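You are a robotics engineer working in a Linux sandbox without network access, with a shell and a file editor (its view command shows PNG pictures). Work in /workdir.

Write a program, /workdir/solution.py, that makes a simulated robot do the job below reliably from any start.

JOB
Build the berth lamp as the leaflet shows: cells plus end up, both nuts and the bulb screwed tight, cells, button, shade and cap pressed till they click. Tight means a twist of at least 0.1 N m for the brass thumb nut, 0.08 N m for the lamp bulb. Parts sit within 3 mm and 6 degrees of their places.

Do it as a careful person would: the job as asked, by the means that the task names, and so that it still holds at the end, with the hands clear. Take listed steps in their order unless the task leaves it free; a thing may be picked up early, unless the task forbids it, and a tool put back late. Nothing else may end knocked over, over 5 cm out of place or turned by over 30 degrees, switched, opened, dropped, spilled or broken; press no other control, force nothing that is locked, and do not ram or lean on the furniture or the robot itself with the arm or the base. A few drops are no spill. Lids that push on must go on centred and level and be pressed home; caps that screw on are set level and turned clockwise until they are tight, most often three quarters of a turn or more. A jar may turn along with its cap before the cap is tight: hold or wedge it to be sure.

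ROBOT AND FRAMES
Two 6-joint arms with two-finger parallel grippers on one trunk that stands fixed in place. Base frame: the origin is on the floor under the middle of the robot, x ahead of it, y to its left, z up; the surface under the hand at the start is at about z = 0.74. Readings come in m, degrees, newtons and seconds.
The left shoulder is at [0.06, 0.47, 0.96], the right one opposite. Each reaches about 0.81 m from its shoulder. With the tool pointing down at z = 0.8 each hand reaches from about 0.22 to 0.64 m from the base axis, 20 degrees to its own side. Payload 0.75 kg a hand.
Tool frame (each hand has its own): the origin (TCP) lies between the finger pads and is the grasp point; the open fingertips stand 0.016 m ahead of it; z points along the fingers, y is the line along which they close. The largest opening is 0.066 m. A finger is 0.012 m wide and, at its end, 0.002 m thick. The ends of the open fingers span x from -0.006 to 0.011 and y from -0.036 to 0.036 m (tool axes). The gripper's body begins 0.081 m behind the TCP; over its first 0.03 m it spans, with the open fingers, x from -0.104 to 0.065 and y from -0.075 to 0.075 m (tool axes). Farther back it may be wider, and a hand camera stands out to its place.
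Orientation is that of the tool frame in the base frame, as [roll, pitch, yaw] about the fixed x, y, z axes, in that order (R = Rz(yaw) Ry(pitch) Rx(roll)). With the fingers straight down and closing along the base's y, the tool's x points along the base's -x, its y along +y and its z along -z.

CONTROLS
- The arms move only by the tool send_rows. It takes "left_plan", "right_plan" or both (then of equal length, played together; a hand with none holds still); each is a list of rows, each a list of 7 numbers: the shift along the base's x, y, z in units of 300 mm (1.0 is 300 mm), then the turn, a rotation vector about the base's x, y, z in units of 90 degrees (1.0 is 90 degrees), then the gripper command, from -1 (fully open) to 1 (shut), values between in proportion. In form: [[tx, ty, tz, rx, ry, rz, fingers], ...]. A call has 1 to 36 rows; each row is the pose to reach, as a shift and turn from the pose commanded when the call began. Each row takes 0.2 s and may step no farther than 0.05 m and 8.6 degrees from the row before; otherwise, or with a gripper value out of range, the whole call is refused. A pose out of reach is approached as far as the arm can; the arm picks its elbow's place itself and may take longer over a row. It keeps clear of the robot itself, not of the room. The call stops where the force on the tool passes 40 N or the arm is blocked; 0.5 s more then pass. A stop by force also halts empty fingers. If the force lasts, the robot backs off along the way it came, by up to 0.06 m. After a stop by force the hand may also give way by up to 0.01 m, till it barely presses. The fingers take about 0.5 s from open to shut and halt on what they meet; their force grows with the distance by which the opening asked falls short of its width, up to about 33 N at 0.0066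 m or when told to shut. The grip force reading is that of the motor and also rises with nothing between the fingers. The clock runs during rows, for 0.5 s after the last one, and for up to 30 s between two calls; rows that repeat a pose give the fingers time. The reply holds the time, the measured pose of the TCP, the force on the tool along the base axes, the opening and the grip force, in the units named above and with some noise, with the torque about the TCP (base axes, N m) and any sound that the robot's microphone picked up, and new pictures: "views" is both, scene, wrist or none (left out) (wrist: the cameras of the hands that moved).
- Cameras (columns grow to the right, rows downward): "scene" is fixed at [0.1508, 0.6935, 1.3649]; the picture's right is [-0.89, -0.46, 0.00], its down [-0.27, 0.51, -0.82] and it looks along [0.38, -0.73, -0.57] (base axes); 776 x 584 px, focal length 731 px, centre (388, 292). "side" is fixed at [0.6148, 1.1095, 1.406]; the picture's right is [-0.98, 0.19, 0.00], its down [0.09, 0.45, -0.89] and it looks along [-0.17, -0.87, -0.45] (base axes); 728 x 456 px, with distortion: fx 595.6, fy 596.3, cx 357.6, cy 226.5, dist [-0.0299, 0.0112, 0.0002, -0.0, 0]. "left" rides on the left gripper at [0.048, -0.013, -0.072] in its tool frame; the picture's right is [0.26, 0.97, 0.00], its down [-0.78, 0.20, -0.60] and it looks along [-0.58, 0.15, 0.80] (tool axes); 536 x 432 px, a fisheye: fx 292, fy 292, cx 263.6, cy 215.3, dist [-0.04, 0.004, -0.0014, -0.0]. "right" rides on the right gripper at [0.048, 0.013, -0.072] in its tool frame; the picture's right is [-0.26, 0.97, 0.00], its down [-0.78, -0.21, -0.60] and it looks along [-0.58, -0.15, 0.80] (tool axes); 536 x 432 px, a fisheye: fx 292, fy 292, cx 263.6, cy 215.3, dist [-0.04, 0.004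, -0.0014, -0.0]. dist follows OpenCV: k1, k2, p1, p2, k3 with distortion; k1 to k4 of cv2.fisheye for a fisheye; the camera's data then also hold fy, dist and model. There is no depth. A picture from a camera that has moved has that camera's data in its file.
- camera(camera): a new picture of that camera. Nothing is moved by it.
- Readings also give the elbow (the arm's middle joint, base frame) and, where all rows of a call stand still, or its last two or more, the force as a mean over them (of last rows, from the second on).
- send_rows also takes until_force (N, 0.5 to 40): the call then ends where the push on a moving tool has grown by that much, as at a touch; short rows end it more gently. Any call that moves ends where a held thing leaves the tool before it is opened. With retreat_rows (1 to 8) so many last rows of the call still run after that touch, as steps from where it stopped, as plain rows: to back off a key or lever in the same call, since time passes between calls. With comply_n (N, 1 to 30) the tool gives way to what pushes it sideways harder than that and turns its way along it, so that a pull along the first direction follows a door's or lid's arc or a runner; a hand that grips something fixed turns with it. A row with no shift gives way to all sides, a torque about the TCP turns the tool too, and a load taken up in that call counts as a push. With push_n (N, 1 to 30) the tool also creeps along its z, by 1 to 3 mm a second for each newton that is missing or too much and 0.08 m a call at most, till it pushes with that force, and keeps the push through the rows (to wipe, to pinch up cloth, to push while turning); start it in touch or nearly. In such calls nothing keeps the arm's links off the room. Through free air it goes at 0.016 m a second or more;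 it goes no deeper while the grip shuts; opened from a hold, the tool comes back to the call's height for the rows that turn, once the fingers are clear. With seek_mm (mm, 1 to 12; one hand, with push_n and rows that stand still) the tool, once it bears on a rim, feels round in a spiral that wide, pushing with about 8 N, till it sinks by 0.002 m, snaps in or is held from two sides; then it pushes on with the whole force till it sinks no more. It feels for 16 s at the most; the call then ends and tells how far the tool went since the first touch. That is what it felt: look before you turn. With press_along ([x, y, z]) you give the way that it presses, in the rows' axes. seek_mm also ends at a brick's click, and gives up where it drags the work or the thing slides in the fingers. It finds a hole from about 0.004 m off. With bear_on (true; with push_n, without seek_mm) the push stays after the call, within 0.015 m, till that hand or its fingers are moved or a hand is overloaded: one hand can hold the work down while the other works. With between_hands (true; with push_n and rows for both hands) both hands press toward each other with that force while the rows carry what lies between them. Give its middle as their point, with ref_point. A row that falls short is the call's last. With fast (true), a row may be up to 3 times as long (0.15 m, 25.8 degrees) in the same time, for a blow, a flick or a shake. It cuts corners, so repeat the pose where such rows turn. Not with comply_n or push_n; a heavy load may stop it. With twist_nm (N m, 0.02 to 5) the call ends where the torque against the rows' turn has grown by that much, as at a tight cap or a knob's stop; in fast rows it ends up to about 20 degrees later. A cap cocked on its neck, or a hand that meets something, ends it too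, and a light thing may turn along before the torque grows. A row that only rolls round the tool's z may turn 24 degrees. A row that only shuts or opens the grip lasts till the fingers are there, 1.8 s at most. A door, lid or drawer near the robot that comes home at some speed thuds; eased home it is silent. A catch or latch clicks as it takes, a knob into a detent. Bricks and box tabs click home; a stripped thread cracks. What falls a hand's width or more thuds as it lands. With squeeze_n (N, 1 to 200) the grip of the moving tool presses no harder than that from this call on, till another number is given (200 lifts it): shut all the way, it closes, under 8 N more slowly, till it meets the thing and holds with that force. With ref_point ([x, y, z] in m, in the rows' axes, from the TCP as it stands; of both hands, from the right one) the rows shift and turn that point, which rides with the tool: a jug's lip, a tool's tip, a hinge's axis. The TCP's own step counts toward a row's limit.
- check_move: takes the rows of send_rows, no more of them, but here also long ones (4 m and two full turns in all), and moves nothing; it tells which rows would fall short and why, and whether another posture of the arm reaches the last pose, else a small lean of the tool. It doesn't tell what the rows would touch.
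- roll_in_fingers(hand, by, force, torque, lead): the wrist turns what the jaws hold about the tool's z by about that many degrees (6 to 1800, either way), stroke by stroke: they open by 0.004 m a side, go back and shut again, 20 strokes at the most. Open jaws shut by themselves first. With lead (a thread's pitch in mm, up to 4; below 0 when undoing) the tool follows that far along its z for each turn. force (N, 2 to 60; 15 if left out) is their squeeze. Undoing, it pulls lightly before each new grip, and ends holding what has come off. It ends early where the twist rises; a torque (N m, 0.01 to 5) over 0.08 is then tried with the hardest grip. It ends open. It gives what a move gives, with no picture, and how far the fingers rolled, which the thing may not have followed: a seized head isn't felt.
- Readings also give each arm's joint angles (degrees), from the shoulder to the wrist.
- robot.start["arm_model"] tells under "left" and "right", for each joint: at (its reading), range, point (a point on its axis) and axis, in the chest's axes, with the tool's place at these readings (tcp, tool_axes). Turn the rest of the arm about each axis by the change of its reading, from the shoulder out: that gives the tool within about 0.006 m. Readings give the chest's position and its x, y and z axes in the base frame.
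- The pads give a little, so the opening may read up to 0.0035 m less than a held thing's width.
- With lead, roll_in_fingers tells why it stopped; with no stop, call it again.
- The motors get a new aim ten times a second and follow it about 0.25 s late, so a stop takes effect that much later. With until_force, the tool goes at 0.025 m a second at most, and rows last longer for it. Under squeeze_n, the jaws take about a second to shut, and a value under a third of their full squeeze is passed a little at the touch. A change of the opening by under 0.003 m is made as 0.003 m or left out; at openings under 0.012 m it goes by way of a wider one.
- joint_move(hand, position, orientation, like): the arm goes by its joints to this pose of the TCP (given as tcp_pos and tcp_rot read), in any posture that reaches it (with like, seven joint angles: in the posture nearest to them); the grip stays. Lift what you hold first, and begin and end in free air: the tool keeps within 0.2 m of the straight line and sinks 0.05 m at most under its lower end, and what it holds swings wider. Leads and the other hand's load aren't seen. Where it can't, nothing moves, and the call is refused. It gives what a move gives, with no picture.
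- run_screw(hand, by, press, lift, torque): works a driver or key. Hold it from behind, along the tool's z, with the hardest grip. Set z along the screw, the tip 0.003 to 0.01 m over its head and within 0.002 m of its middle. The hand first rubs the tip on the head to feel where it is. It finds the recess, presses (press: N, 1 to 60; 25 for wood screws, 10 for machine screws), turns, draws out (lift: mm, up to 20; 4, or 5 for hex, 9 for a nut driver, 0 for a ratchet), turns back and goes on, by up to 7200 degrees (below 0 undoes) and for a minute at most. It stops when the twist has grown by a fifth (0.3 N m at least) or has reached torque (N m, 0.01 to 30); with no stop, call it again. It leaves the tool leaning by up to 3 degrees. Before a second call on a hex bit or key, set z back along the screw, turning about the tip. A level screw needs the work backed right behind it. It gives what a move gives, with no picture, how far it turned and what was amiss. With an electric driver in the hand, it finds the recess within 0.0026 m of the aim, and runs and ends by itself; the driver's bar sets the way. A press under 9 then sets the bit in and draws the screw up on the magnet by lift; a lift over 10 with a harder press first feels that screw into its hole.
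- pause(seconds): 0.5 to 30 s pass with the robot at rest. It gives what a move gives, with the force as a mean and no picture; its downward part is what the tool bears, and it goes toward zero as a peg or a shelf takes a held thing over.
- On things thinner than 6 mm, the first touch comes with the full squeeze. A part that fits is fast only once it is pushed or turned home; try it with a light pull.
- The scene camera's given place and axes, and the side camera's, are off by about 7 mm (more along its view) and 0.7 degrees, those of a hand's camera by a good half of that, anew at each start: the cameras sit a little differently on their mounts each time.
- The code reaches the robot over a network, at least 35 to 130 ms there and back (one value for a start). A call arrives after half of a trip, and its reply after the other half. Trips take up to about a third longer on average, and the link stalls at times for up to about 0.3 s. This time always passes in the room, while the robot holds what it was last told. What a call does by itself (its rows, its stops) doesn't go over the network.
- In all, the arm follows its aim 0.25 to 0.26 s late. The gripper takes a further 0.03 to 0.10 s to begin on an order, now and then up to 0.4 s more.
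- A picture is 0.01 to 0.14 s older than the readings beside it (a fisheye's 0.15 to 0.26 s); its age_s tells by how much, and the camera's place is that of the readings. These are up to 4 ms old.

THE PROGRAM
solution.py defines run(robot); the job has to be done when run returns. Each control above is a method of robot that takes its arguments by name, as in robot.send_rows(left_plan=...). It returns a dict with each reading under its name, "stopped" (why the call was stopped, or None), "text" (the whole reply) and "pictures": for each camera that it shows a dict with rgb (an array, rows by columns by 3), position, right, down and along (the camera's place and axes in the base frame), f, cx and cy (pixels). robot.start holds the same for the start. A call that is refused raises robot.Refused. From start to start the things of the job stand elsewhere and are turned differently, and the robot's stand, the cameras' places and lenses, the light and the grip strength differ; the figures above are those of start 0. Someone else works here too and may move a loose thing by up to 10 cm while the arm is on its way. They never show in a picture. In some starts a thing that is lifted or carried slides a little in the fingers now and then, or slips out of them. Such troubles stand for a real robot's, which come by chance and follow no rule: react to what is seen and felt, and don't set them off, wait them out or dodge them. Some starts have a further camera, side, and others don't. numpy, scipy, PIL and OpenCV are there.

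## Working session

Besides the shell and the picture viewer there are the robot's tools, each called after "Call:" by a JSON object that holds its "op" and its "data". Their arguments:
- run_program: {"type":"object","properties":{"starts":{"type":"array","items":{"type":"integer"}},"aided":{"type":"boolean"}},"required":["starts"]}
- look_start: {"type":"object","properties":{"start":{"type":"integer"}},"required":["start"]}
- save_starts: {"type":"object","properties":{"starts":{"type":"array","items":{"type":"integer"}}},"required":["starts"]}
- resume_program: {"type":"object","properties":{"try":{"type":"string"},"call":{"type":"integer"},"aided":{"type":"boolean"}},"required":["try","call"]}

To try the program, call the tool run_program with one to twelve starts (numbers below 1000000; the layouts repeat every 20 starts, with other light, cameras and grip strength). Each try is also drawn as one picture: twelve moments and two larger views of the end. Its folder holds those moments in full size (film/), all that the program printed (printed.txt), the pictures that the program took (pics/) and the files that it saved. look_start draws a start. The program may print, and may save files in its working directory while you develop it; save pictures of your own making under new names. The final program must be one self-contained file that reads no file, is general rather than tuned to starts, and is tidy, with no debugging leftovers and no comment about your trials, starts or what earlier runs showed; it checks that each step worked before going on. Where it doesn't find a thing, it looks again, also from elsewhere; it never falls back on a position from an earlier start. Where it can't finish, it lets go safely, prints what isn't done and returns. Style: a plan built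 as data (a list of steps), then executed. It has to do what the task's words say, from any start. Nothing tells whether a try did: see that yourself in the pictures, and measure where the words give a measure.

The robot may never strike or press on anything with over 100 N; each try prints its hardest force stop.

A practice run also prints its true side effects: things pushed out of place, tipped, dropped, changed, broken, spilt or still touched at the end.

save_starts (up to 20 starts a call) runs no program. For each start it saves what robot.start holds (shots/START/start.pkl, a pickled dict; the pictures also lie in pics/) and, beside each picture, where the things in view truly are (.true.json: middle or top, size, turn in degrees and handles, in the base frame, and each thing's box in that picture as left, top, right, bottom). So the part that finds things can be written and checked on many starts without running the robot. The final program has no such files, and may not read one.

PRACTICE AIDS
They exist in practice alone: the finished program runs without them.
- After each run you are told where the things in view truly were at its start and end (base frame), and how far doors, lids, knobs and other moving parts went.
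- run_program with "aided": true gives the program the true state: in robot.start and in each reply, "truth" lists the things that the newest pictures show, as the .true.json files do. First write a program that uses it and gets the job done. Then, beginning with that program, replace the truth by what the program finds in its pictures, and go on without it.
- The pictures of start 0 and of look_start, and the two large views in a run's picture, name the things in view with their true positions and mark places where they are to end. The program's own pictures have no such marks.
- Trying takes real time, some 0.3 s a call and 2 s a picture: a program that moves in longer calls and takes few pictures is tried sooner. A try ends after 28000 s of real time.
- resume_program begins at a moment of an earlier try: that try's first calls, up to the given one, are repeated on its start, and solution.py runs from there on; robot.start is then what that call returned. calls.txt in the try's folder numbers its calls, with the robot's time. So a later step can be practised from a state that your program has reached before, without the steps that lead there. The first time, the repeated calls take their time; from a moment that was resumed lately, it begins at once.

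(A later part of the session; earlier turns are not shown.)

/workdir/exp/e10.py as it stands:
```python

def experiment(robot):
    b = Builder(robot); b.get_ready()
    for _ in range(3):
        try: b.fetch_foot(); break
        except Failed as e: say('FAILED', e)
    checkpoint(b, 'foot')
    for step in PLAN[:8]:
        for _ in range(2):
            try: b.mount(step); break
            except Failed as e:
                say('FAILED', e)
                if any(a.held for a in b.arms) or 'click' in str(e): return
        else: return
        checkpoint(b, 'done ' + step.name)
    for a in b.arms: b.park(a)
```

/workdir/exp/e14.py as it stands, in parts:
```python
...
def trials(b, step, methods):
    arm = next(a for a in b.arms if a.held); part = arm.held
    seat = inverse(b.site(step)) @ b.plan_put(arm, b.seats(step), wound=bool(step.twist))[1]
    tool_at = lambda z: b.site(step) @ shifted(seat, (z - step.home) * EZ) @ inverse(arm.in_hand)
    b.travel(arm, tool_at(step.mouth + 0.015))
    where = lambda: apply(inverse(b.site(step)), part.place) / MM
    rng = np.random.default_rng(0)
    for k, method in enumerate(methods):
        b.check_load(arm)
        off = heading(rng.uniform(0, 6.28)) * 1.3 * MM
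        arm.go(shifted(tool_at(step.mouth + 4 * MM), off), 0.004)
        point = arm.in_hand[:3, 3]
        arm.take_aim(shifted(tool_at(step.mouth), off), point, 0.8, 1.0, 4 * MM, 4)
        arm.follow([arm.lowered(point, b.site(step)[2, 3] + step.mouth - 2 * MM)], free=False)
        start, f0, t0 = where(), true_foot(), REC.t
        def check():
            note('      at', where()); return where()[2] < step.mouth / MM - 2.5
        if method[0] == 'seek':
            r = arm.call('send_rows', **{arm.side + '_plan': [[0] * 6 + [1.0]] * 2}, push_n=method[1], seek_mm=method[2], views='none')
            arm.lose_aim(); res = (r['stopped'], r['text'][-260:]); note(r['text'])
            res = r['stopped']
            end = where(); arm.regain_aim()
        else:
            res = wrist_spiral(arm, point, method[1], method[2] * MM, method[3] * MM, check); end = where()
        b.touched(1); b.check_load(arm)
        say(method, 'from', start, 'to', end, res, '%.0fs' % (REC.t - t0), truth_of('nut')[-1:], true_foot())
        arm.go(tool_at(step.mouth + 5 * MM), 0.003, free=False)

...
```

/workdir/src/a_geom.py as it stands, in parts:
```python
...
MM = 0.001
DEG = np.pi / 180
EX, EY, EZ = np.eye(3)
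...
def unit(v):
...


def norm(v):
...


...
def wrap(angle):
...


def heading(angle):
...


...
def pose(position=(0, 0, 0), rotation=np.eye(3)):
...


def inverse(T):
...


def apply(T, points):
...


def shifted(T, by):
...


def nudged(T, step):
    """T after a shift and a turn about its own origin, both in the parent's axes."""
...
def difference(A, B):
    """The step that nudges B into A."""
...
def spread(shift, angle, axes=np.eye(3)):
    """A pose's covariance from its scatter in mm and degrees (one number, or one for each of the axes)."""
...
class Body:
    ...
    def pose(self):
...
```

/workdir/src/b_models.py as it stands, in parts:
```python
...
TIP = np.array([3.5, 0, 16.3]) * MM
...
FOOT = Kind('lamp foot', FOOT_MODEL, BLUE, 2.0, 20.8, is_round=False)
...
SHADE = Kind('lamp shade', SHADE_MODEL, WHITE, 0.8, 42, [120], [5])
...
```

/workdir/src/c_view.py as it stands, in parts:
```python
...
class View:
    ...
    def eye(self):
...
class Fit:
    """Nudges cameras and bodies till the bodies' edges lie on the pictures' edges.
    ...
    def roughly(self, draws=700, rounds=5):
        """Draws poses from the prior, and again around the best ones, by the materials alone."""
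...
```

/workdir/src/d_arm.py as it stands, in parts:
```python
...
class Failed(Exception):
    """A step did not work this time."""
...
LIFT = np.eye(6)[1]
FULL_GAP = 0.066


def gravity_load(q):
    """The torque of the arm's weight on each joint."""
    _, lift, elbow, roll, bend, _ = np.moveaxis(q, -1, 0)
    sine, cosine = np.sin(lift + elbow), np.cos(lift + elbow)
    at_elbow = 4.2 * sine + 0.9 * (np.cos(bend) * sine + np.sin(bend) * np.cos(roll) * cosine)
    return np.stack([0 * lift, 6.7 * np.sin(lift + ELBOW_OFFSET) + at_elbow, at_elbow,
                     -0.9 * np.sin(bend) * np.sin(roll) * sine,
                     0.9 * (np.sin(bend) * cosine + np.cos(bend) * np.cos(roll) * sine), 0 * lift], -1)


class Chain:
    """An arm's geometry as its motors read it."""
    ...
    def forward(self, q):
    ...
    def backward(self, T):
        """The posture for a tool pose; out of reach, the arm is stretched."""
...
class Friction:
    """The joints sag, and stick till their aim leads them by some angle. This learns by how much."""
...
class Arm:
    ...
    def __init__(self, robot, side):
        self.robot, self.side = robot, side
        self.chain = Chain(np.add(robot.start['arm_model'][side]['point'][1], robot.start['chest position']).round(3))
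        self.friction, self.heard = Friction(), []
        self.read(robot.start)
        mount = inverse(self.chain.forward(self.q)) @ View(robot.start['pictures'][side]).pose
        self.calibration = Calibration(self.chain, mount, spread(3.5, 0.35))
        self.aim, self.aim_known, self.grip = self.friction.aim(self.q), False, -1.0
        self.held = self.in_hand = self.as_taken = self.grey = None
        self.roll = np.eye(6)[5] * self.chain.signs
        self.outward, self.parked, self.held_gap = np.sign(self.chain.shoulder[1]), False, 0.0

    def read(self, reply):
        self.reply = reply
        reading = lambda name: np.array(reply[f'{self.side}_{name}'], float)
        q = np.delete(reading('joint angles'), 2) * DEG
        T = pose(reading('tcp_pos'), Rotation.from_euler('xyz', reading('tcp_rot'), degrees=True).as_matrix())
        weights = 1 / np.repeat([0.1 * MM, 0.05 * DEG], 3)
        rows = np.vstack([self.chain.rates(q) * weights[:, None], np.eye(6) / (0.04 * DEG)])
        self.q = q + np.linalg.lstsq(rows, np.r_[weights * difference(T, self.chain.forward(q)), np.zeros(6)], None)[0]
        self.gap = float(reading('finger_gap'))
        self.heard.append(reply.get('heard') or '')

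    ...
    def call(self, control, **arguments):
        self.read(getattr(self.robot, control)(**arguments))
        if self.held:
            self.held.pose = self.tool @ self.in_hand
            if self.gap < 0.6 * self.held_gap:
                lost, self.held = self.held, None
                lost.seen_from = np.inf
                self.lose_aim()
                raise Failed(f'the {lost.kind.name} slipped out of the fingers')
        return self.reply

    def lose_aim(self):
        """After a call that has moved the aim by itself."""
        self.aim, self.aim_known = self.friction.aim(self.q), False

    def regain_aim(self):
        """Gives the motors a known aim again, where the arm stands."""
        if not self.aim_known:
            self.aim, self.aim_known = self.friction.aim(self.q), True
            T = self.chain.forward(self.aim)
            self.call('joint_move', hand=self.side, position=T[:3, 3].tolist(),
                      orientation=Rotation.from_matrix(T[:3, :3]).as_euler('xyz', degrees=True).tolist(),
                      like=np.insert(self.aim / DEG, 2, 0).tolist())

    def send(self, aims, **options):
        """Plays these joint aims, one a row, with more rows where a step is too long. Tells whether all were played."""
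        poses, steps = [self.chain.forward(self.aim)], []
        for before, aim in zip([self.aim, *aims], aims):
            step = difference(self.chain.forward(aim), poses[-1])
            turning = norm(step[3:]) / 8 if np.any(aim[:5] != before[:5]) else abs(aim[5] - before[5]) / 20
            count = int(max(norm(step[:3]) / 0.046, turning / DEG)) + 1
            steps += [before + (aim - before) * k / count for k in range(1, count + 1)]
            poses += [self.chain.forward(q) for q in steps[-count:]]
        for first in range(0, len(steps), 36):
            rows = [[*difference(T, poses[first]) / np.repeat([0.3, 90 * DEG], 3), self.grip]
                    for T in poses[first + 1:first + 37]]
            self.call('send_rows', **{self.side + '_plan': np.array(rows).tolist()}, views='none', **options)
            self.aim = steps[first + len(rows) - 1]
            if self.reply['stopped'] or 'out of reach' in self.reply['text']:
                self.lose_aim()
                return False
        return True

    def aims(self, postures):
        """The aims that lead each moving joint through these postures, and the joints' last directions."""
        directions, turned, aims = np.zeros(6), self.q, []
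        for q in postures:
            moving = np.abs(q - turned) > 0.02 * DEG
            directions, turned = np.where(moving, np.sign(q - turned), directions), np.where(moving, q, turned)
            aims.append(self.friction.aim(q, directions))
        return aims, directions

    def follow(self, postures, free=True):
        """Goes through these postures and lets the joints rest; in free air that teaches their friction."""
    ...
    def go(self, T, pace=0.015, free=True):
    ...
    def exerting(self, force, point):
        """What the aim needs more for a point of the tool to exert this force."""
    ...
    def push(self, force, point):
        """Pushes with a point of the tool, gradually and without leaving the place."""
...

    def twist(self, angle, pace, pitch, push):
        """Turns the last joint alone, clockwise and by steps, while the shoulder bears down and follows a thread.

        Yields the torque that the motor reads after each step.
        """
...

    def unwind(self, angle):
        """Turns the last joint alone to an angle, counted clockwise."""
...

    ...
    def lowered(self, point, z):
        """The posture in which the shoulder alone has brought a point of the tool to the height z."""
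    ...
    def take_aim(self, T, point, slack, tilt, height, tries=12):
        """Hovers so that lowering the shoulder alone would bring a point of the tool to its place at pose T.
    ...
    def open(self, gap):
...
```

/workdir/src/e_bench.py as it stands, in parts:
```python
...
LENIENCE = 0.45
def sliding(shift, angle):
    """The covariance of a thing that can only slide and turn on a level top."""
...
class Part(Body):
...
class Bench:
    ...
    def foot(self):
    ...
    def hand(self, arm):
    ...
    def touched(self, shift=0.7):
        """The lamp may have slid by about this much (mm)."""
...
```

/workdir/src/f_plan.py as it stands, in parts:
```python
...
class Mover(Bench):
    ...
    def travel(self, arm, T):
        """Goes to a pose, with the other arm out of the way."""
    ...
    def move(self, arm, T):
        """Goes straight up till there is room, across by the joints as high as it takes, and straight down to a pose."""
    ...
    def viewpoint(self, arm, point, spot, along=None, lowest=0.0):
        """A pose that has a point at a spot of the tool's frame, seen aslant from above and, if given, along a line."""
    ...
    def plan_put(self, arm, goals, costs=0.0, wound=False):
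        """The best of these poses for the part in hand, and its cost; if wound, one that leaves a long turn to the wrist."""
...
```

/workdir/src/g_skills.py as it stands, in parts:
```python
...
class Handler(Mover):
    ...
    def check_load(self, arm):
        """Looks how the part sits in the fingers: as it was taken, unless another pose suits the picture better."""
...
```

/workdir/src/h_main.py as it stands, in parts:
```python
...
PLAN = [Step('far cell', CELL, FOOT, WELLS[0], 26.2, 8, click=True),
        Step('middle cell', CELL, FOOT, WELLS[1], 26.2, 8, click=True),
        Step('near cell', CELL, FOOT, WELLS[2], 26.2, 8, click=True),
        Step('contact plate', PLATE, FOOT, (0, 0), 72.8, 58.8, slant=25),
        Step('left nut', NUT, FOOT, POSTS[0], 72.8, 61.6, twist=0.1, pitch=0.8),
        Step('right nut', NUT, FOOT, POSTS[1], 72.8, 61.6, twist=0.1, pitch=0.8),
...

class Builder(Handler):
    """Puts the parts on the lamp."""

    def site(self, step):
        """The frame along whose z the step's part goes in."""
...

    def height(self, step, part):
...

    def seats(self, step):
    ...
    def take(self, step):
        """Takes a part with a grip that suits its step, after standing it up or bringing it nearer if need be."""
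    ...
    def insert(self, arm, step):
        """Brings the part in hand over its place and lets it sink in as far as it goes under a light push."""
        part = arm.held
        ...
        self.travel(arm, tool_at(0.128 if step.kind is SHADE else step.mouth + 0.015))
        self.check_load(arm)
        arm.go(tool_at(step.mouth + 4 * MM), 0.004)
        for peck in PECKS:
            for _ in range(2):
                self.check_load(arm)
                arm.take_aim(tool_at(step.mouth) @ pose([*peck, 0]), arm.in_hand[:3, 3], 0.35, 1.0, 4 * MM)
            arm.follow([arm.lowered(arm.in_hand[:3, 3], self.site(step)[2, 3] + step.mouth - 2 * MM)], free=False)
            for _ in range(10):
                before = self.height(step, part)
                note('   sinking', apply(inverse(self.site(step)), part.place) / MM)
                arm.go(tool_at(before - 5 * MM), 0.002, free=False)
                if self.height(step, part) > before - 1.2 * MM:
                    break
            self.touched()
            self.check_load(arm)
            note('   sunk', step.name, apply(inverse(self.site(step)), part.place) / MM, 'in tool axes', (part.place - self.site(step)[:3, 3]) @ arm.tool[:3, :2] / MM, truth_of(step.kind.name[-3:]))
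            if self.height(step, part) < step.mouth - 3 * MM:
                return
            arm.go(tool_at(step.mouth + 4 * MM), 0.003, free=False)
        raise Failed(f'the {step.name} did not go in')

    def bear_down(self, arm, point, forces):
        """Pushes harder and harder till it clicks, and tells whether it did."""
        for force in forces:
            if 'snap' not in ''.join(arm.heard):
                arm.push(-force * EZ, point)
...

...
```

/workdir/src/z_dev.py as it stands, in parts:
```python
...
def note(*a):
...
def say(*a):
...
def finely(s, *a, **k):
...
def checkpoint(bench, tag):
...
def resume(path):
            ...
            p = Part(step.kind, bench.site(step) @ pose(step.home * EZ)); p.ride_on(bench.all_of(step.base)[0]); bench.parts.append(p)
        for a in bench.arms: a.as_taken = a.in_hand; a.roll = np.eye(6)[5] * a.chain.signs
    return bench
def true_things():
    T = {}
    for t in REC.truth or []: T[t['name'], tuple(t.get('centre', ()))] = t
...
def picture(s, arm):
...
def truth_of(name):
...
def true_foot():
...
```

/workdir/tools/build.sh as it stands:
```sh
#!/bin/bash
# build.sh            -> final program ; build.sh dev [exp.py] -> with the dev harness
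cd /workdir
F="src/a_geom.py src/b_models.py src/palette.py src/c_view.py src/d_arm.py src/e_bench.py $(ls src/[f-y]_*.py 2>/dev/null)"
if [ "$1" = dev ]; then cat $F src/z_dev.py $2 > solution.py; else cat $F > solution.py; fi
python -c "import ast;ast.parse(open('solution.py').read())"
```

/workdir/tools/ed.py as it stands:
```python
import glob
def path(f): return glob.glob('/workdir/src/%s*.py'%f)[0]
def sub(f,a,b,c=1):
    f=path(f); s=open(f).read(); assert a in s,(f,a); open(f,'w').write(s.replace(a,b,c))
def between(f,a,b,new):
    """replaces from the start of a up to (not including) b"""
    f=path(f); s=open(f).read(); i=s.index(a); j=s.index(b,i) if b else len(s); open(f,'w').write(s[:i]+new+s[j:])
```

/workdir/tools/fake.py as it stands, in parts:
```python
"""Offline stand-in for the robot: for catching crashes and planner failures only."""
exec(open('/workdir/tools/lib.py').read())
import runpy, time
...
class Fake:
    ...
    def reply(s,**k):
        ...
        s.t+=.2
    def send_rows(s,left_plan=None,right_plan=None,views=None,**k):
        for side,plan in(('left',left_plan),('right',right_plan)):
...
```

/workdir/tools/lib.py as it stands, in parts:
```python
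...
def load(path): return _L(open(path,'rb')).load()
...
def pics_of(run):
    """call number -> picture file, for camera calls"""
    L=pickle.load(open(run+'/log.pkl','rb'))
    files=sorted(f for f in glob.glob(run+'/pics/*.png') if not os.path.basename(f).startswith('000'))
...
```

```bash
cd /workdir; export OPENBLAS_NUM_THREADS=1; cat > /tmp/a.py <<'EOF'
exec(open('/workdir/tools/lib.py').read())
ch=Chain([0.06,0.47,0.96]); S=np.repeat([.3,90*DEG],3)
H={'none':lambda r:r,'r4':lambda r:r.round(4),'t4':lambda r:np.r_[r[:3].round(4),r[3:]],'t4 r3':lambda r:np.r_[r[:3].round(4),r[3:].round(3)],'r5':lambda r:r.round(5),'t3':lambda r:np.r_[r[:3].round(3),r[3:]],
   'm4':lambda r:np.r_[(r[:3]*.3).round(4)/.3,r[3:]], 'dead':lambda r:np.r_[r[:3]*(norm(r[:3])>3e-4),r[3:]]}
for run in sorted(glob.glob('runs/019_start*')):
  L=pickle.load(open(run+'/log.pkl','rb')); print(run)
  for k,f in H.items():
    cmd=None; out=[]
    for r in L:
        a=r['args']
        if r['call']=='joint_move' and a['hand']=='left':
            if cmd is not None: break
            cmd=pose(a['position'],Rotation.from_euler('xyz',a['orientation'],degrees=True).as_matrix())
        elif r['call']=='send_rows' and 'left_plan' in a and cmd is not None:
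            cmd=nudged(cmd,f(np.array(a['left_plan'][-1][:6]))*S)
            q=np.delete(r['left_joint angles'],2)*DEG
            if q[2]>45*DEG: out.append([r['n'],*(wrap(ch.backward(cmd)-q)/DEG)])
    out=np.array(out); print('  %-6s'%k,np.median(out[-80:,1:],0)-np.median(out[40:200,1:],0),int(out[-1,0]))
EOF
python /tmp/a.py
```

```text
runs/019_start2
  none   [-0.03  1.05  1.03 -0.07 -1.35 -0.25] 867
  r4     [-0.06  1.23  0.16 -0.05 -0.66 -0.39] 867
  t4     [-0.04  1.28  0.03 -0.07 -0.56 -0.26] 867
  t4 r3  [-0.07  0.09  0.64 -0.25 -1.51  1.49] 867
  r5     [-0.02  1.07  1.01 -0.07 -1.35 -0.25] 867
  t3     [ 0.13  0.03  1.44 -0.07 -0.63 -0.15] 867
  m4     [ 0.06  0.79 -0.12 -0.08  0.04 -0.16] 867
  dead   [-0.03  0.99 -0.46 -0.07  0.23 -0.23] 867
runs/019_start3
  none   [-0.07  0.73  1.37  0.04 -1.56  0.02] 784
  r4     [-0.07  1.01  0.62  0.03 -1.09 -0.03] 784
  t4     [-0.07  1.05  0.6   0.04 -1.04  0.04] 784
  t4 r3  [-0.11  0.98  0.45  0.2  -0.72  2.26] 784
  r5     [-0.07  0.73  1.39  0.05 -1.57  0.01] 784
  t3     [-0.08 -0.28  2.01  0.04 -1.21 -0.06] 784
  m4     [-0.04  0.81 -0.1   0.05 -0.08  0.07] 784
  dead   [-0.08  0.85  0.03  0.05 -0.3   0.04] 784
runs/019_start4
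  none   [-0.01 -0.49  0.82 -0.1  -0.79 -0.01] 807
  r4     [ 0.02 -0.3   0.25 -0.14 -0.44 -0.09] 807
  t4     [ 0.01 -0.27  0.17 -0.1  -0.36  0.02] 807
  t4 r3  [-0.14  0.82 -1.94  0.3   1.77  0.76] 807
  r5     [-0.   -0.49  0.84 -0.1  -0.81 -0.01] 807
  t3     [-0.04 -0.99  1.19 -0.08 -0.63 -0.08] 807
  m4     [-0.03 -0.26 -0.28 -0.1   0.08 -0.02] 807
  dead   [-0.   -0.38 -0.26 -0.11  0.18  0.02] 807
runs/019_start5
  none   [ 0.04  0.78  1.58 -0.02 -1.5   0.17] 680
  r4     [ 0.04  1.14  0.45  0.02 -0.84  0.1 ] 680
  t4     [ 0.05  1.18  0.41 -0.02 -0.74  0.2 ] 680
  t4 r3  [ 0.01  1.24  0.27  0.14 -0.67  3.03] 680
  r5     [ 0.04  0.78  1.58 -0.02 -1.51  0.17] 680
  t3     [-0.05  0.82  0.74 -0.02 -0.78  0.1 ] 680
  m4     [-0.06  0.95 -0.03 -0.03 -0.08  0.1 ] 680
  dead   [ 0.02  0.86  0.03 -0.03 -0.08  0.18] 680
runs/019_start6
  none   [-0.09 -0.18  0.05  0.09  0.01 -0.14] 447
  r4     [-0.09 -0.2   0.08  0.12 -0.04 -0.15] 447
  t4     [-0.07 -0.18  0.03  0.1   0.02 -0.14] 447
  t4 r3  [-0.09 -0.23  0.1   0.11 -0.12 -0.2 ] 447
  r5     [-0.08 -0.19  0.05  0.09 -0.   -0.14] 447
  t3     [-0.03 -0.01 -0.11  0.09  0.06 -0.07] 447
  m4     [-0.07 -0.13 -0.01  0.09  0.03 -0.12] 447
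  dead   [-0.08 -0.18  0.04  0.09  0.01 -0.14] 447
runs/019_start7
  none   [ 0.09 -0.37  1.12  0.01 -1.07  0.02] 844
  r4     [ 0.06 -0.17  0.56  0.13 -0.65  0.02] 844
  t4     [ 0.1  -0.19  0.54  0.01 -0.68  0.04] 844
  t4 r3  [-0.34  0.2  -0.1   1.37 -0.11 -0.73] 844
  r5     [ 0.09 -0.38  1.15  0.   -1.08  0.03] 844
  t3     [-0.2   0.29 -1.19  0.01  0.61 -0.24] 844
  m4     [-0.04 -0.23 -0.03  0.   -0.03 -0.07] 844
  dead   [ 0.08 -0.2   0.01  0.   -0.08  0.05] 844
```

```bash
cd /workdir; export OPENBLAS_NUM_THREADS=1; python - <<'EOF'
s=open('/tmp/a.py').read()
i=s.index("H={"); j=s.index("for run")
s=s[:i]+"""m=lambda r:(r[:3]*.3).round(4)/.3
H={'m4':lambda r:np.r_[m(r),r[3:]],'d1':lambda r:np.r_[m(r),(r[3:]*90).round(1)/90],'d2':lambda r:np.r_[m(r),(r[3:]*90).round(2)/90],'rad3':lambda r:np.r_[m(r),(r[3:]*np.pi/2).round(3)/np.pi*2],'rad4':lambda r:np.r_[m(r),(r[3:]*np.pi/2).round(4)/np.pi*2]}
"""+s[j:]
exec(s)
EOF
```

```text
runs/019_start2
  m4     [ 0.06  0.79 -0.12 -0.08  0.04 -0.16] 867
  d1     [-0.09  0.1   0.37  0.23 -0.59 -1.66] 867
  d2     [ 0.01  0.75 -0.02 -0.01 -0.02 -0.22] 867
  rad3   [ 0.21  0.5  -0.08 -0.63  0.14 -0.41] 867
  rad4   [ 0.06  0.78 -0.14 -0.11  0.05 -0.08] 867
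runs/019_start3
  m4     [-0.04  0.81 -0.1   0.05 -0.08  0.07] 784
  d1     [-0.17  0.63  0.16  0.42 -0.43 -0.48] 784
  d2     [-0.01  0.89 -0.09  0.01 -0.   -0.12] 784
  rad3   [-0.09  0.78 -0.24  0.15  0.03  0.15] 784
  rad4   [-0.02  0.87 -0.08  0.02 -0.06  0.06] 784
runs/019_start4
  m4     [-0.03 -0.26 -0.28 -0.1   0.08 -0.02] 807
  d1     [ 0.26  1.49 -3.78 -0.99  3.64 -1.55] 807
  d2     [-0.05 -0.33 -0.15 -0.02 -0.05  0.01] 807
  rad3   [ 0.17 -0.64  0.35 -0.69 -0.52 -0.04] 807
  rad4   [-0.03 -0.26 -0.27 -0.1   0.09  0.02] 807
runs/019_start5
  m4     [-0.06  0.95 -0.03 -0.03 -0.08  0.1 ] 680
  d1     [-0.09  0.26  1.35  0.12 -1.49 -0.19] 680
  d2     [-0.04  0.93 -0.02 -0.04 -0.08 -0.26] 680
  rad3   [-0.16  0.27  0.72  0.3  -0.71  0.02] 680
  rad4   [-0.06  0.92  0.03 -0.   -0.09  0.09] 680
runs/019_start6
  m4     [-0.07 -0.13 -0.01  0.09  0.03 -0.12] 447
  d1     [ 0.05 -0.27  0.19 -0.21 -0.18 -0.02] 447
  d2     [-0.03 -0.11 -0.02  0.04  0.04 -0.08] 447
  rad3   [-0.16 -0.28  0.22  0.38 -0.31 -0.13] 447
  rad4   [-0.07 -0.13  0.    0.1   0.03 -0.12] 447
runs/019_start7
  m4     [-0.04 -0.23 -0.03  0.   -0.03 -0.07] 844
  d1     [-0.47 -1.37  2.33  1.37 -2.33 -3.51] 844
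  d2     [-0.03 -0.16 -0.17 -0.01  0.13  0.03] 844
  rad3   [ 0.05  0.5  -1.49 -0.24  1.35 -0.82] 844
  rad4   [-0.04 -0.22 -0.06  0.02  0.01  0.  ] 844
```

```bash
cd /workdir; export OPENBLAS_NUM_THREADS=1; cat > /tmp/e.py <<'EOF'
exec(open('/workdir/tools/ed.py').read())
sub('d',"FULL_GAP = 0.066\n","""FULL_GAP = 0.066
RESOLUTION = np.repeat([0.1 * MM, 0.01 * DEG], 3)
COMB = np.interp(np.arange(20), [0, 3, 10, 19], [0, 1.5, -2, 2.5]) * MM
""")
sub('d',"        self.aim, self.aim_known, self.grip = self.friction.aim(self.q), False, -1.0\n","        self.lose_aim()\n        self.grip = -1.0\n")
between('d',"    def lose_aim","    def aims(",'''    def lose_aim(self):
        """After a call that has moved the aim by itself."""
        self.aim, self.aim_known = self.friction.aim(self.q), False
        self.commanded = self.chain.forward(self.aim)

    def regain_aim(self):
        """Gives the motors a known aim again, where the arm stands."""
        if not self.aim_known:
            self.lose_aim()
            position = self.commanded[:3, 3].round(4)
            angles = Rotation.from_matrix(self.commanded[:3, :3]).as_euler('xyz', degrees=True).round(1)
            self.call('joint_move', hand=self.side, position=position.tolist(), orientation=angles.tolist(),
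                      like=np.insert(self.aim / DEG, 2, 0).tolist())
            self.commanded, self.aim_known = stated_pose(position, angles), True

    def send(self, aims, **options):
        """Plays these joint aims, one a row, with more rows where a step is too long. Tells whether all were played.

        The robot rounds each row, so the commanded pose is kept by the rounded rows lest the two drift apart.
        """
        steps = []
        for before, aim in zip([self.aim, *aims], aims):
            step = difference(self.chain.forward(aim), self.chain.forward(before))
            turning = norm(step[3:]) / 8 if np.any(aim[:5] != before[:5]) else abs(aim[5] - before[5]) / 20
            count = int(max(norm(step[:3]) / 0.046, turning / DEG)) + 1
            steps += [before + (aim - before) * k / count for k in range(1, count + 1)]
        for first in range(0, len(steps), 36):
            batch = np.array(steps[first:first + 36])
            rows = np.rint([difference(T, self.commanded) / RESOLUTION for T in self.chain.forward(batch)]) * RESOLUTION
            plan = [[*(row / np.repeat([0.3, 90 * DEG], 3)).tolist(), float(self.grip)] for row in rows]
            self.call('send_rows', **{f'{self.side}_plan': plan}, views='none', **options)
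            self.aim, self.commanded = batch[-1], nudged(self.commanded, rows[-1])
            if self.reply['stopped'] or 'out of reach' in self.reply['text']:
                self.lose_aim()
                return False
        return True

''')
sub('d',"        T = pose(reading('tcp_pos'), Rotation.from_euler('xyz', reading('tcp_rot'), degrees=True).as_matrix())\n","        T = stated_pose(reading('tcp_pos'), reading('tcp_rot'))\n")
sub('d',"def gravity_load(q):","""def stated_pose(position, angles):
    return pose(position, Rotation.from_euler('xyz', angles, degrees=True).as_matrix())


def gravity_load(q):""")
between('d',"    def twist(self","    def unwind",'''    def bearing(self, push, point):
        """The aim at which the shoulder is about to sink, and a point of the tool bears down with that push."""
        return self.friction.aim(self.q, LIFT) + self.exerting(-push * EZ, point)

    def comb(self, point, middle, reach=1.8 * MM, push=3.0):
        """Bears down, and slides a point of the tool to and fro about a middle, line by line. Yields after each line.

        The wrist alone does that: along the lines by its bend, which is stiff, and across them by its roll.
        """
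        wrist = np.eye(6)[3:5]
        start, rates = self.bearing(push, point), self.chain.rates(self.q, point)[:2] @ wrist.T
        turned, rows = np.zeros(2), [start] * 3
        for k, (line, last) in enumerate(zip(COMB, [-1, *COMB])):
            if not self.send(rows):
                raise Failed(f'the {self.side} hand was stopped while feeling for a hole')
            yield
            directions = np.array([np.sign(line - last), (-1) ** k])
            error = np.linalg.solve(rates, (middle - apply(self.tool, point))[:2])
            turned += error + np.array([line, directions[1] * reach]) / np.linalg.norm(rates, axis=0)
            aim = start + (turned + directions * self.friction.state[3:5, 1]) @ wrist
            rows = [*np.linspace(self.aim, aim, 8)[1:], aim]

    def twist(self, angle, pace, pitch, push):
        """Turns the last joint alone, clockwise and by steps, while the shoulder bears down and follows a thread.

        Yields the torque that the motor reads after each step.
        """
        start, way = self.bearing(push, TIP), self.roll - LIFT * pitch / (2 * np.pi) / self.chain.rates(self.q)[2, 1]
        for turned in np.arange(pace, angle + DEG, pace):
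            if not self.send([start + way * turned] * 3):
                raise Failed(f'the {self.side} hand was stopped while screwing')
            yield -self.chain.forward(self.q)[:3, 2] @ self.reply[f'{self.side}_torque']

''')
between('h',"PECKS = ","\n\nclass Builder","")
between('h',"        self.check_load(arm)\n        arm.go(tool_at(step.mouth + 4 * MM), 0.004)","    def bear_down",'''        self.check_load(arm)
        arm.go(tool_at(step.mouth + 4 * MM), 0.004)
        for _ in range(4):
            for _ in range(2):
                self.check_load(arm)
                arm.take_aim(tool_at(step.mouth), arm.in_hand[:3, 3], 0.5, 1.0, 4 * MM, 6)
            arm.follow([arm.lowered(arm.in_hand[:3, 3], self.site(step)[2, 3] + step.mouth - MM)], free=False)
            for _ in arm.comb(arm.in_hand[:3, 3], self.site(step)[:3, 3]):
                note('      comb', apply(inverse(self.site(step)), part.place) / MM)
                if self.height(step, part) < step.mouth - 2.5 * MM:
                    break
            for _ in range(10):
                before = self.height(step, part)
                arm.go(tool_at(before - 5 * MM), 0.002, free=False)
                if self.height(step, part) > before - 1.2 * MM:
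                    break
            self.touched()
            self.check_load(arm)
            note('   sunk', step.name, apply(inverse(self.site(step)), part.place) / MM, truth_of(step.kind.name[-3:]), true_foot())
            if self.height(step, part) < step.mouth - 3 * MM:
                return
            arm.go(tool_at(step.mouth + 4 * MM), 0.003, free=False)
        raise Failed(f'the {step.name} did not go in')

''')
sub('z',"    return bench\ndef true_things","    for a in bench.arms:\n        if not hasattr(a, 'commanded'): a.lose_aim(); a.friction = Friction(); a.regain_aim()\n    return bench\ndef true_things")
EOF
python /tmp/e.py; cat > exp/e14.py <<'EOF'

def experiment(robot):
    b = resume('/workdir/runs/019_start4/state_590.pkl'); step = PLAN[5]
    arm = next(a for a in b.arms if a.held); part = arm.held
    seat = inverse(b.site(step)) @ b.plan_put(arm, b.seats(step), wound=bool(step.twist))[1]
    tool_at = lambda z: b.site(step) @ shifted(seat, (z - step.home) * EZ) @ inverse(arm.in_hand)
    b.travel(arm, tool_at(step.mouth + 0.015))
    where = lambda: apply(inverse(b.site(step)), part.place) / MM
    rng = np.random.default_rng(0)
    for k in range(14):
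        b.check_load(arm)
        off = heading(rng.uniform(0, 6.28)) * 1.3 * MM * (k > 3)
        arm.go(shifted(tool_at(step.mouth + 4 * MM), off), 0.004)
        point = arm.in_hand[:3, 3]
        arm.take_aim(shifted(tool_at(step.mouth), off), point, 0.5, 1.0, 4 * MM, 6)
        arm.follow([arm.lowered(point, b.site(step)[2, 3] + step.mouth - 1 * MM)], free=False)
        start = where(); R = unit(arm.chain.rates(arm.q, point)[:2, 3:5].T)
        for n, _ in enumerate(arm.comb(point, b.site(step)[:3, 3] + off)):
            note('      at', R @ (part.place - b.site(step)[:3, 3] - off)[:2] / MM, '%.1f' % where()[2])
            if where()[2] < 70.3: break
        b.touched(1); b.check_load(arm)
        say('off', off[:2] / MM, 'from', start, 'to', where(), n, true_foot())
        arm.go(tool_at(step.mouth + 5 * MM), 0.003, free=False)
EOF
tools/build.sh dev exp/e10.py; python tools/fake.py 2 | tail -5;  tools/build.sh dev exp/e14.py
```

```text
[448 645s] right nut seen True 61.7 [] [(533, 30, 0, 0)]
[546 797s]    twist 0.194 idle 0.044 +- 0.025
[549 800s] bulb seen True 5.3 [] [(533, 30, 0, 0)]
[623 915s] button seen True 18.1 [] [(533, 30, 0, 0)]
fake time 926, pictures 117, real 70
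```

Call:
{"op": "resume_program", "data": {"try": "019_start4", "call": 590, "aided": true}}

```text
start 4: the program ran to its end; ended at 1215 s after 135 calls; force stops 0; side effects: lamp nut1 is still touched; picture: runs/021_start4/film.png
truly, at the start (base frame, m): contact plate middle [0.593, 0.19, 0.76], turned -78.0 degrees; green cell middle [0.462, 0.257, 0.759], turned 63.0 degrees; green cell middle [0.5, 0.18, 0.759], turned 5.0 degrees; green cell middle [0.511, 0.125, 0.759], turned 61.0 degrees; brass thumb nut middle [0.525, 0.346, 0.752], turned 84.0 degrees; brass thumb nut middle [0.589, 0.377, 0.749], turned -96.0 degrees; lamp bulb middle [0.404, -0.206, 0.752], turned 72.0 degrees; dimmer button middle [0.433, -0.288, 0.748], turned 130.0 degrees; lamp shade middle [0.599, -0.161, 0.815], turned 165.0 degrees; shade cap middle [0.396, -0.091, 0.75], turned -9.0 degrees; lamp foot middle [0.533, 0.03, 0.789], turned -90.0 degrees; lamp parts board middle [0.553, 0.03, 0.753], turned -90.0 degrees; red t-shirt middle [0.676, 0.487, 0.784], its own corners (two of the hem, then the upper outer ends) [[0.77, 0.496, 0.743], [0.666, 0.468, 0.742], [0.757, 0.616, 0.752], [0.745, 0.428, 0.741]], the middle of its top edge [0.566, 0.52, 0.745], 12% lying open
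truly, at the end (base frame, m): contact plate middle [0.333, 0.011, 0.808], turned -93.0 degrees; green cell middle [0.307, 0.013, 0.773], turned -150.0 degrees; green cell middle [0.333, 0.011, 0.773], turned 145.0 degrees; green cell middle [0.359, 0.009, 0.773], turned 66.0 degrees; brass thumb nut middle [0.335, 0.051, 0.814], turned -124.0 degrees; brass thumb nut middle [0.331, -0.03, 0.828], turned -99.0 degrees; lamp bulb middle [0.404, -0.206, 0.752], turned 72.0 degrees; dimmer button middle [0.433, -0.288, 0.748], turned 130.0 degrees; lamp shade middle [0.597, -0.159, 0.815], turned 166.0 degrees; shade cap middle [0.396, -0.091, 0.75], turned -9.0 degrees; lamp foot middle [0.318, 0.012, 0.777], turned -94.0 degrees; lamp parts board middle [0.549, 0.032, 0.753], turned -89.0 degrees
[599 1044s] off [-0. -0.] from [-0.21  0.18 72.64] to [-0.7   0.93 67.96] 0 [(320, 10, -2, 0)]
[611 1060s] off [-0.  0.] from [-0.59  0.9  70.54] to [-0.88  1.21 69.1 ] 0 [(320, 10, -2, 0)]
[623 1078s] off [0. 0.] from [ 0.68 -1.13 77.95] to [-0.24 -0.01 69.9 ] 4 [(320, 10, -2, 0)]
[630 1087s] off [0. 0.] from [ 0.16 -0.04 72.98] to [-0.09  0.84 70.17] 0 [(320, 10, -2, 0)]
[638 1097s] off [ 0.5 -1.2] from [ 0.83 -0.96 73.09] to [-0.88  1.31 69.82] 1 [(320, 10, -2, 0)]
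[647 1110s] off [ 1.11 -0.68] from [ 1.45 -1.14 73.64] to [-0.58  0.61 67.02] 2 [(320, 9, -1, 0)]
[659 1126s] off [-1.02 -0.81] from [-1.44  0.1  73.5 ] to [-1.11  1.3  69.61] 0 [(320, 10, -1, 0)]
[667 1136s] off [-0.17 -1.29] from [-0.02 -1.43 72.9 ] to [-1.04  1.42 69.33] 1 [(320, 10, -1, 0)]
[676 1148s] off [-1.25 -0.35] from [-1.58 -0.19 73.64] to [-1.24  1.53 69.98] 1 [(319, 10, -2, 0)]
[685 1160s] off [ 1.19 -0.52] from [ 0.85 -0.22 74.76] to [-0.61  0.89 67.67] 2 [(319, 10, -2, 0)]
[694 1172s] off [ 0.52 -1.19] from [ 0.61 -1.4  73.2 ] to [-1.12  1.46 69.58] 1 [(319, 10, -2, 0)]
[703 1184s] off [1.3  0.02] from [ 1.07 -0.13 72.93] to [-0.78  2.   70.13] 1 [(319, 10, -2, 0)]
[712 1196s] off [ 0.81 -1.02] from [ 0.94 -1.74 73.02] to [-1.05  1.29 69.76] 1 [(319, 10, -2, 0)]
[724 1213s] off [1.27 0.27] from [ 0.79  0.75 73.2 ] to [-0.95  0.89 66.84] 2 [(318, 10, -2, 0)]
```

```bash
cd /workdir; grep -v "look left\|load share" runs/021_start4/detail.txt | cut -c1-120 | head -90
```

```text
[596 1041s]    aim True tries 1 [ 0.07  0.17 -0.   -0.27  0.45 -0.19]
[598 1044s]       at [0.06 1.5 ] 67.8
[599 1044s] off [-0. -0.] from [-0.21  0.18 72.64] to [-0.7   0.93 67.96] 0 [(320, 10, -2, 0)]
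[608 1057s]    aim False tries 6 [-0.14 -0.28 -0.   -0.15  0.34 -0.22]
[610 1060s]       at [-0.2   1.32] 69.0
[611 1060s] off [-0.  0.] from [-0.59  0.9  70.54] to [-0.88  1.21 69.1 ] 0 [(320, 10, -2, 0)]
[616 1067s]    aim True tries 2 [-0.29 -0.15 -0.    0.41  0.34 -0.11]
[618 1069s]       at [ 0.19 -0.63] 73.9
[619 1072s]       at [-0.13  1.69] 72.8
[620 1074s]       at [ 0.69 -0.03] 71.3
[621 1076s]       at [0.32 1.35] 71.7
[622 1078s]       at [ 0.55 -0.17] 70.0
[623 1078s] off [0. 0.] from [ 0.68 -1.13 77.95] to [-0.24 -0.01 69.9 ] 4 [(320, 10, -2, 0)]
[627 1084s]    aim True tries 1 [-0.03  0.38 -0.    0.16  0.39  0.02]
[629 1087s]       at [-0.37  0.52] 70.1
[630 1087s] off [0. 0.] from [ 0.16 -0.04 72.98] to [-0.09  0.84 70.17] 0 [(320, 10, -2, 0)]
[634 1092s]    aim True tries 1 [ 0.27  0.36 -0.    0.17  0.29 -0.01]
[636 1095s]       at [-0.39 -0.26] 73.0
[637 1097s]       at [-0.18  2.54] 69.8
[638 1097s] off [ 0.5 -1.2] from [ 0.83 -0.96 73.09] to [-0.88  1.31 69.82] 1 [(320, 10, -2, 0)]
[642 1103s]    aim True tries 1 [ 0.29  0.17 -0.    0.31  0.04 -0.24]
[644 1105s]       at [-0.11 -0.75] 73.1
[645 1108s]       at [0.51 2.61] 70.9
[646 1110s]       at [0.91 0.68] 67.0
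[647 1110s] off [ 1.11 -0.68] from [ 1.45 -1.14 73.64] to [-0.58  0.61 67.02] 2 [(320, 9, -1, 0)]
[656 1123s]    aim False tries 6 [ 0.38  0.56 -0.    0.29  0.14  0.02]
[658 1126s]       at [-1.02  1.52] 69.6
[659 1126s] off [-1.02 -0.81] from [-1.44  0.1  73.5 ] to [-1.11  1.3  69.61] 0 [(320, 10, -1, 0)]
[663 1131s]    aim True tries 1 [ 0.11  0.   -0.    0.15  0.23 -0.01]
[665 1134s]       at [-0.03 -0.68] 72.9
[666 1136s]       at [-0.59  2.57] 69.2
[667 1136s] off [-0.17 -1.29] from [-0.02 -1.43 72.9 ] to [-1.04  1.42 69.33] 1 [(320, 10, -1, 0)]
[672 1143s]    aim True tries 2 [ 0.38  0.16 -0.    0.05  0.06 -0.26]
[674 1146s]       at [-0.1   0.67] 72.1
[675 1148s]       at [-0.23  1.7 ] 70.1
[676 1148s] off [-1.25 -0.35] from [-1.58 -0.19 73.64] to [-1.24  1.53 69.98] 1 [(319, 10, -2, 0)]
[680 1153s]    aim True tries 1 [ 0.03  0.22 -0.    0.05  0.12 -0.03]
[682 1156s]       at [ 0.17 -0.1 ] 73.1
[683 1158s]       at [0.09 0.16] 73.1
[684 1160s]       at [0.75 1.72] 67.6
[685 1160s] off [ 1.19 -0.52] from [ 0.85 -0.22 74.76] to [-0.61  0.89 67.67] 2 [(319, 10, -2, 0)]
[690 1168s]    aim True tries 2 [ 0.04 -0.27 -0.    0.29  0.2   0.01]
[692 1170s]       at [ 0.13 -0.9 ] 73.0
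[693 1172s]       at [0.05 2.43] 69.6
[694 1172s] off [ 0.52 -1.19] from [ 0.61 -1.4  73.2 ] to [-1.12  1.46 69.58] 1 [(319, 10, -2, 0)]
[699 1179s]    aim True tries 2 [-0.36  0.31 -0.    0.49  0.43 -0.14]
[701 1182s]       at [ 0.29 -0.73] 72.9
[702 1184s]       at [0.85 2.31] 70.1
[703 1184s] off [1.3  0.02] from [ 1.07 -0.13 72.93] to [-0.78  2.   70.13] 1 [(319, 10, -2, 0)]
[708 1191s]    aim True tries 2 [-0.   -0.3  -0.    0.54  0.41 -0.14]
[710 1194s]       at [ 0.14 -1.55] 72.8
[711 1196s]       at [0.53 2.43] 69.4
[712 1196s] off [ 0.81 -1.02] from [ 0.94 -1.74 73.02] to [-1.05  1.29 69.76] 1 [(319, 10, -2, 0)]
[719 1206s]    aim True tries 4 [-0.24  0.33 -0.    0.71  0.15  0.21]
[721 1208s]       at [0.14 0.25] 73.1
[722 1211s]       at [0.99 1.46] 72.8
[723 1213s]       at [1.68 1.28] 66.9
[724 1213s] off [1.27 0.27] from [ 0.79  0.75 73.2 ] to [-0.95  0.89 66.84] 2 [(318, 10, -2, 0)]
[725 1215s] cpu 4.501721418
```

```bash
cd /workdir; export OPENBLAS_NUM_THREADS=1; cat > /tmp/e.py <<'EOF'
exec(open('/workdir/tools/ed.py').read())
sub('h',"""            arm.follow([arm.lowered(arm.in_hand[:3, 3], self.site(step)[2, 3] + step.mouth - MM)], free=False)
""","""            for depth in np.array([1, 3, 5]) * MM:
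                if self.height(step, part) > step.mouth + 1.5 * MM:
                    arm.follow([arm.lowered(arm.in_hand[:3, 3], self.site(step)[2, 3] + step.mouth - depth)], free=False)
""")
EOF
python /tmp/e.py; cat > exp/e15.py <<'EOF'

def tr(name):
    T = {t['name']: t for t in true_things()}
    f, s = T.get('lamp foot'), T.get(name)
    return (f and (f['centre'], f['yaw']), s and (s['centre'], s['tilt']))

def experiment(robot):
    b = resume('/workdir/runs/019_start2/state_1143.pkl'); step = PLAN[8]
    arm = b.take(step); part = arm.held; other = next(a for a in b.arms if a is not arm)
    checkpoint(b, 'taken shade')
    seat = inverse(b.site(step)) @ b.plan_put(arm, b.seats(step))[1]
    tool_at = lambda z: b.site(step) @ shifted(seat, (z - step.home) * EZ) @ inverse(arm.in_hand)
    b.travel(arm, tool_at(0.128))
    where = lambda: apply(inverse(b.site(step)), part.place) / MM
    b.check_load(arm)
    arm.go(tool_at(step.mouth + 0.04), 0.004)
    b.check_load(arm)
    arm.go(tool_at(step.mouth + 5 * MM), 0.004)
    b.check_load(arm)
    other.parked = False
    b.move(other, b.viewpoint(other, b.site(step)[:3, 3] + 0.03 * EZ, (-0.17, 0, 0.1)))
    def observe(tag):
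        v = b.picture(other); foot = Part(FOOT, b.foot.pose); twin = Part(SHADE, part.pose)
        f = Fit([v], [b.board, foot, twin], {v: v.doubt, foot: sliding(2, 2), twin: spread(3, 1.5)}, [b.table, b.hand(arm)], 3.0).roughly().finely(lenience=LENIENCE)
        say(tag, 'believed', where(), 'tilt %.1f' % (part.tilt / DEG), 'observed', apply(inverse(foot.pose), twin.place) / MM, twin.pose[:2, 2] / DEG, f.hits, f.edges, truth_of('shade'))
    observe('hover')
    checkpoint(b, 'hover')
    for k in range(4):
        b.check_load(arm)
        point = arm.in_hand[:3, 3]
        arm.take_aim(tool_at(step.mouth), point, 0.6, 0.5, 4 * MM, 6)
        observe('aimed')
        for depth in np.array([1, 3, 5]) * MM:
            if b.height(step, part) > step.mouth + 1.5 * MM:
                arm.follow([arm.lowered(point, b.site(step)[2, 3] + step.mouth - depth)], free=False)
        for n, _ in enumerate(arm.comb(point, b.site(step)[:3, 3], 2.5 * MM)):
            note('      at', where(), arm.reply.get('heard'))
            if where()[2] < step.mouth / MM - 2.5: break
        b.check_load(arm); observe('combed %d' % n)
        arm.go(tool_at(step.mouth + 5 * MM), 0.003, free=False)
EOF
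tools/build.sh dev exp/e15.py
```

```text
(no output)
```

Call:
{"op": "resume_program", "data": {"try": "019_start2", "call": 1143, "aided": true}}

```text
start 2: the program ran to its end; ended at 1919 s after 78 calls; force stops 0; side effects: lamp shade is still touched; picture: runs/022_start2/film.png
truly, at the start (base frame, m): contact plate middle [0.593, 0.19, 0.76], turned -78.0 degrees; green cell middle [0.48, 0.397, 0.747], turned -57.0 degrees; green cell middle [0.41, 0.185, 0.747], turned 3.0 degrees; green cell middle [0.396, 0.139, 0.747], turned -52.0 degrees; brass thumb nut middle [0.474, 0.296, 0.761], turned -70.0 degrees; brass thumb nut middle [0.571, 0.314, 0.761], turned -29.0 degrees; lamp bulb middle [0.545, -0.315, 0.752], turned -8.0 degrees; dimmer button middle [0.39, -0.205, 0.748], turned -180.0 degrees; lamp shade middle [0.598, -0.12, 0.815], turned -90.0 degrees; shade cap middle [0.434, -0.113, 0.762], turned 62.0 degrees; lamp foot middle [0.533, 0.03, 0.789], turned -90.0 degrees; lamp parts board middle [0.553, 0.03, 0.753], turned -90.0 degrees
truly, at the end (base frame, m): contact plate middle [0.313, 0.023, 0.808], turned -95.0 degrees; green cell middle [0.287, 0.025, 0.773], turned 160.0 degrees; green cell middle [0.313, 0.023, 0.773], turned 112.0 degrees; green cell middle [0.339, 0.021, 0.773], turned 88.0 degrees; brass thumb nut middle [0.316, 0.063, 0.814], turned 173.0 degrees; brass thumb nut middle [0.31, -0.017, 0.814], turned 92.0 degrees; lamp bulb middle [0.313, 0.023, 0.831], turned 101.0 degrees; dimmer button middle [0.236, 0.029, 0.766], turned 106.0 degrees; lamp shade middle [0.313, 0.022, 0.829], turned -125.0 degrees; shade cap middle [0.434, -0.113, 0.762], turned 62.0 degrees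; lamp foot middle [0.298, 0.024, 0.777], turned -95.0 degrees; lamp parts board middle [0.553, 0.03, 0.753], turned -90.0 degrees
[1165 1844s] hover believed [-0.79  1.24 27.9 ] tilt 0.3 observed [-0.41  0.83 27.83] [ 0.49 -0.03] [317. 123.  89.] [368 148  89] [(-1, 0, 91, 0, -124)]
[1168 1846s] aimed believed [ 0.83  2.1  29.58] tilt 0.4 observed [ 1.15  2.26 29.72] [ 0.16 -0.07] [315. 121.  91.] [368 147  92] [(1, 2, 93, 0, -124)]
[1172 1849s] combed 0 believed [-0.37 -0.42 19.41] tilt 0.4 observed [ 0.08 -0.34 19.34] [0.23 0.49] [312. 152.  64.] [369 178  64] [(0, 0, 82, 0, -124)]
[1178 1855s] aimed believed [ 0.08  0.8  25.55] tilt 0.2 observed [ 0.37  0.23 25.28] [ 0.19 -0.02] [316. 123.  93.] [371 153  93] [(0, 0, 89, 0, -124)]
[1201 1899s] combed 19 believed [-1.9  -1.32 22.73] tilt 1.3 observed [-1.12 -0.82 22.31] [1.46 0.57] [313. 143.  91.] [370 173  94] [(1, 0, 86, 1, -125)]
[1207 1905s] aimed believed [ 0.29  1.12 27.29] tilt 0.3 observed [ 0.87  1.23 27.07] [ 0.09 -0.08] [308. 123.  92.] [371 148  92] [(1, 2, 90, 0, -125)]
[1211 1908s] combed 0 believed [-0.73 -1.25 19.27] tilt 0.4 observed [-0.1  -0.76 18.9 ] [0.23 0.5 ] [310. 148.  66.] [370 179  66] [(0, 0, 83, 0, -125)]
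[1215 1912s] aimed believed [ 0.03  1.2  26.84] tilt 0.2 observed [ 0.7   1.36 26.26] [0.16 0.  ] [316. 122.  92.] [371 153  92] [(1, 2, 90, 0, -125)]
[1220 1917s] combed 1 believed [-0.64 -1.62 19.97] tilt 0.5 observed [-0.06 -0.71 19.33] [-0.09  0.44] [312. 149.  64.] [370 180  64] [(0, 0, 83, 0, -125)]
```

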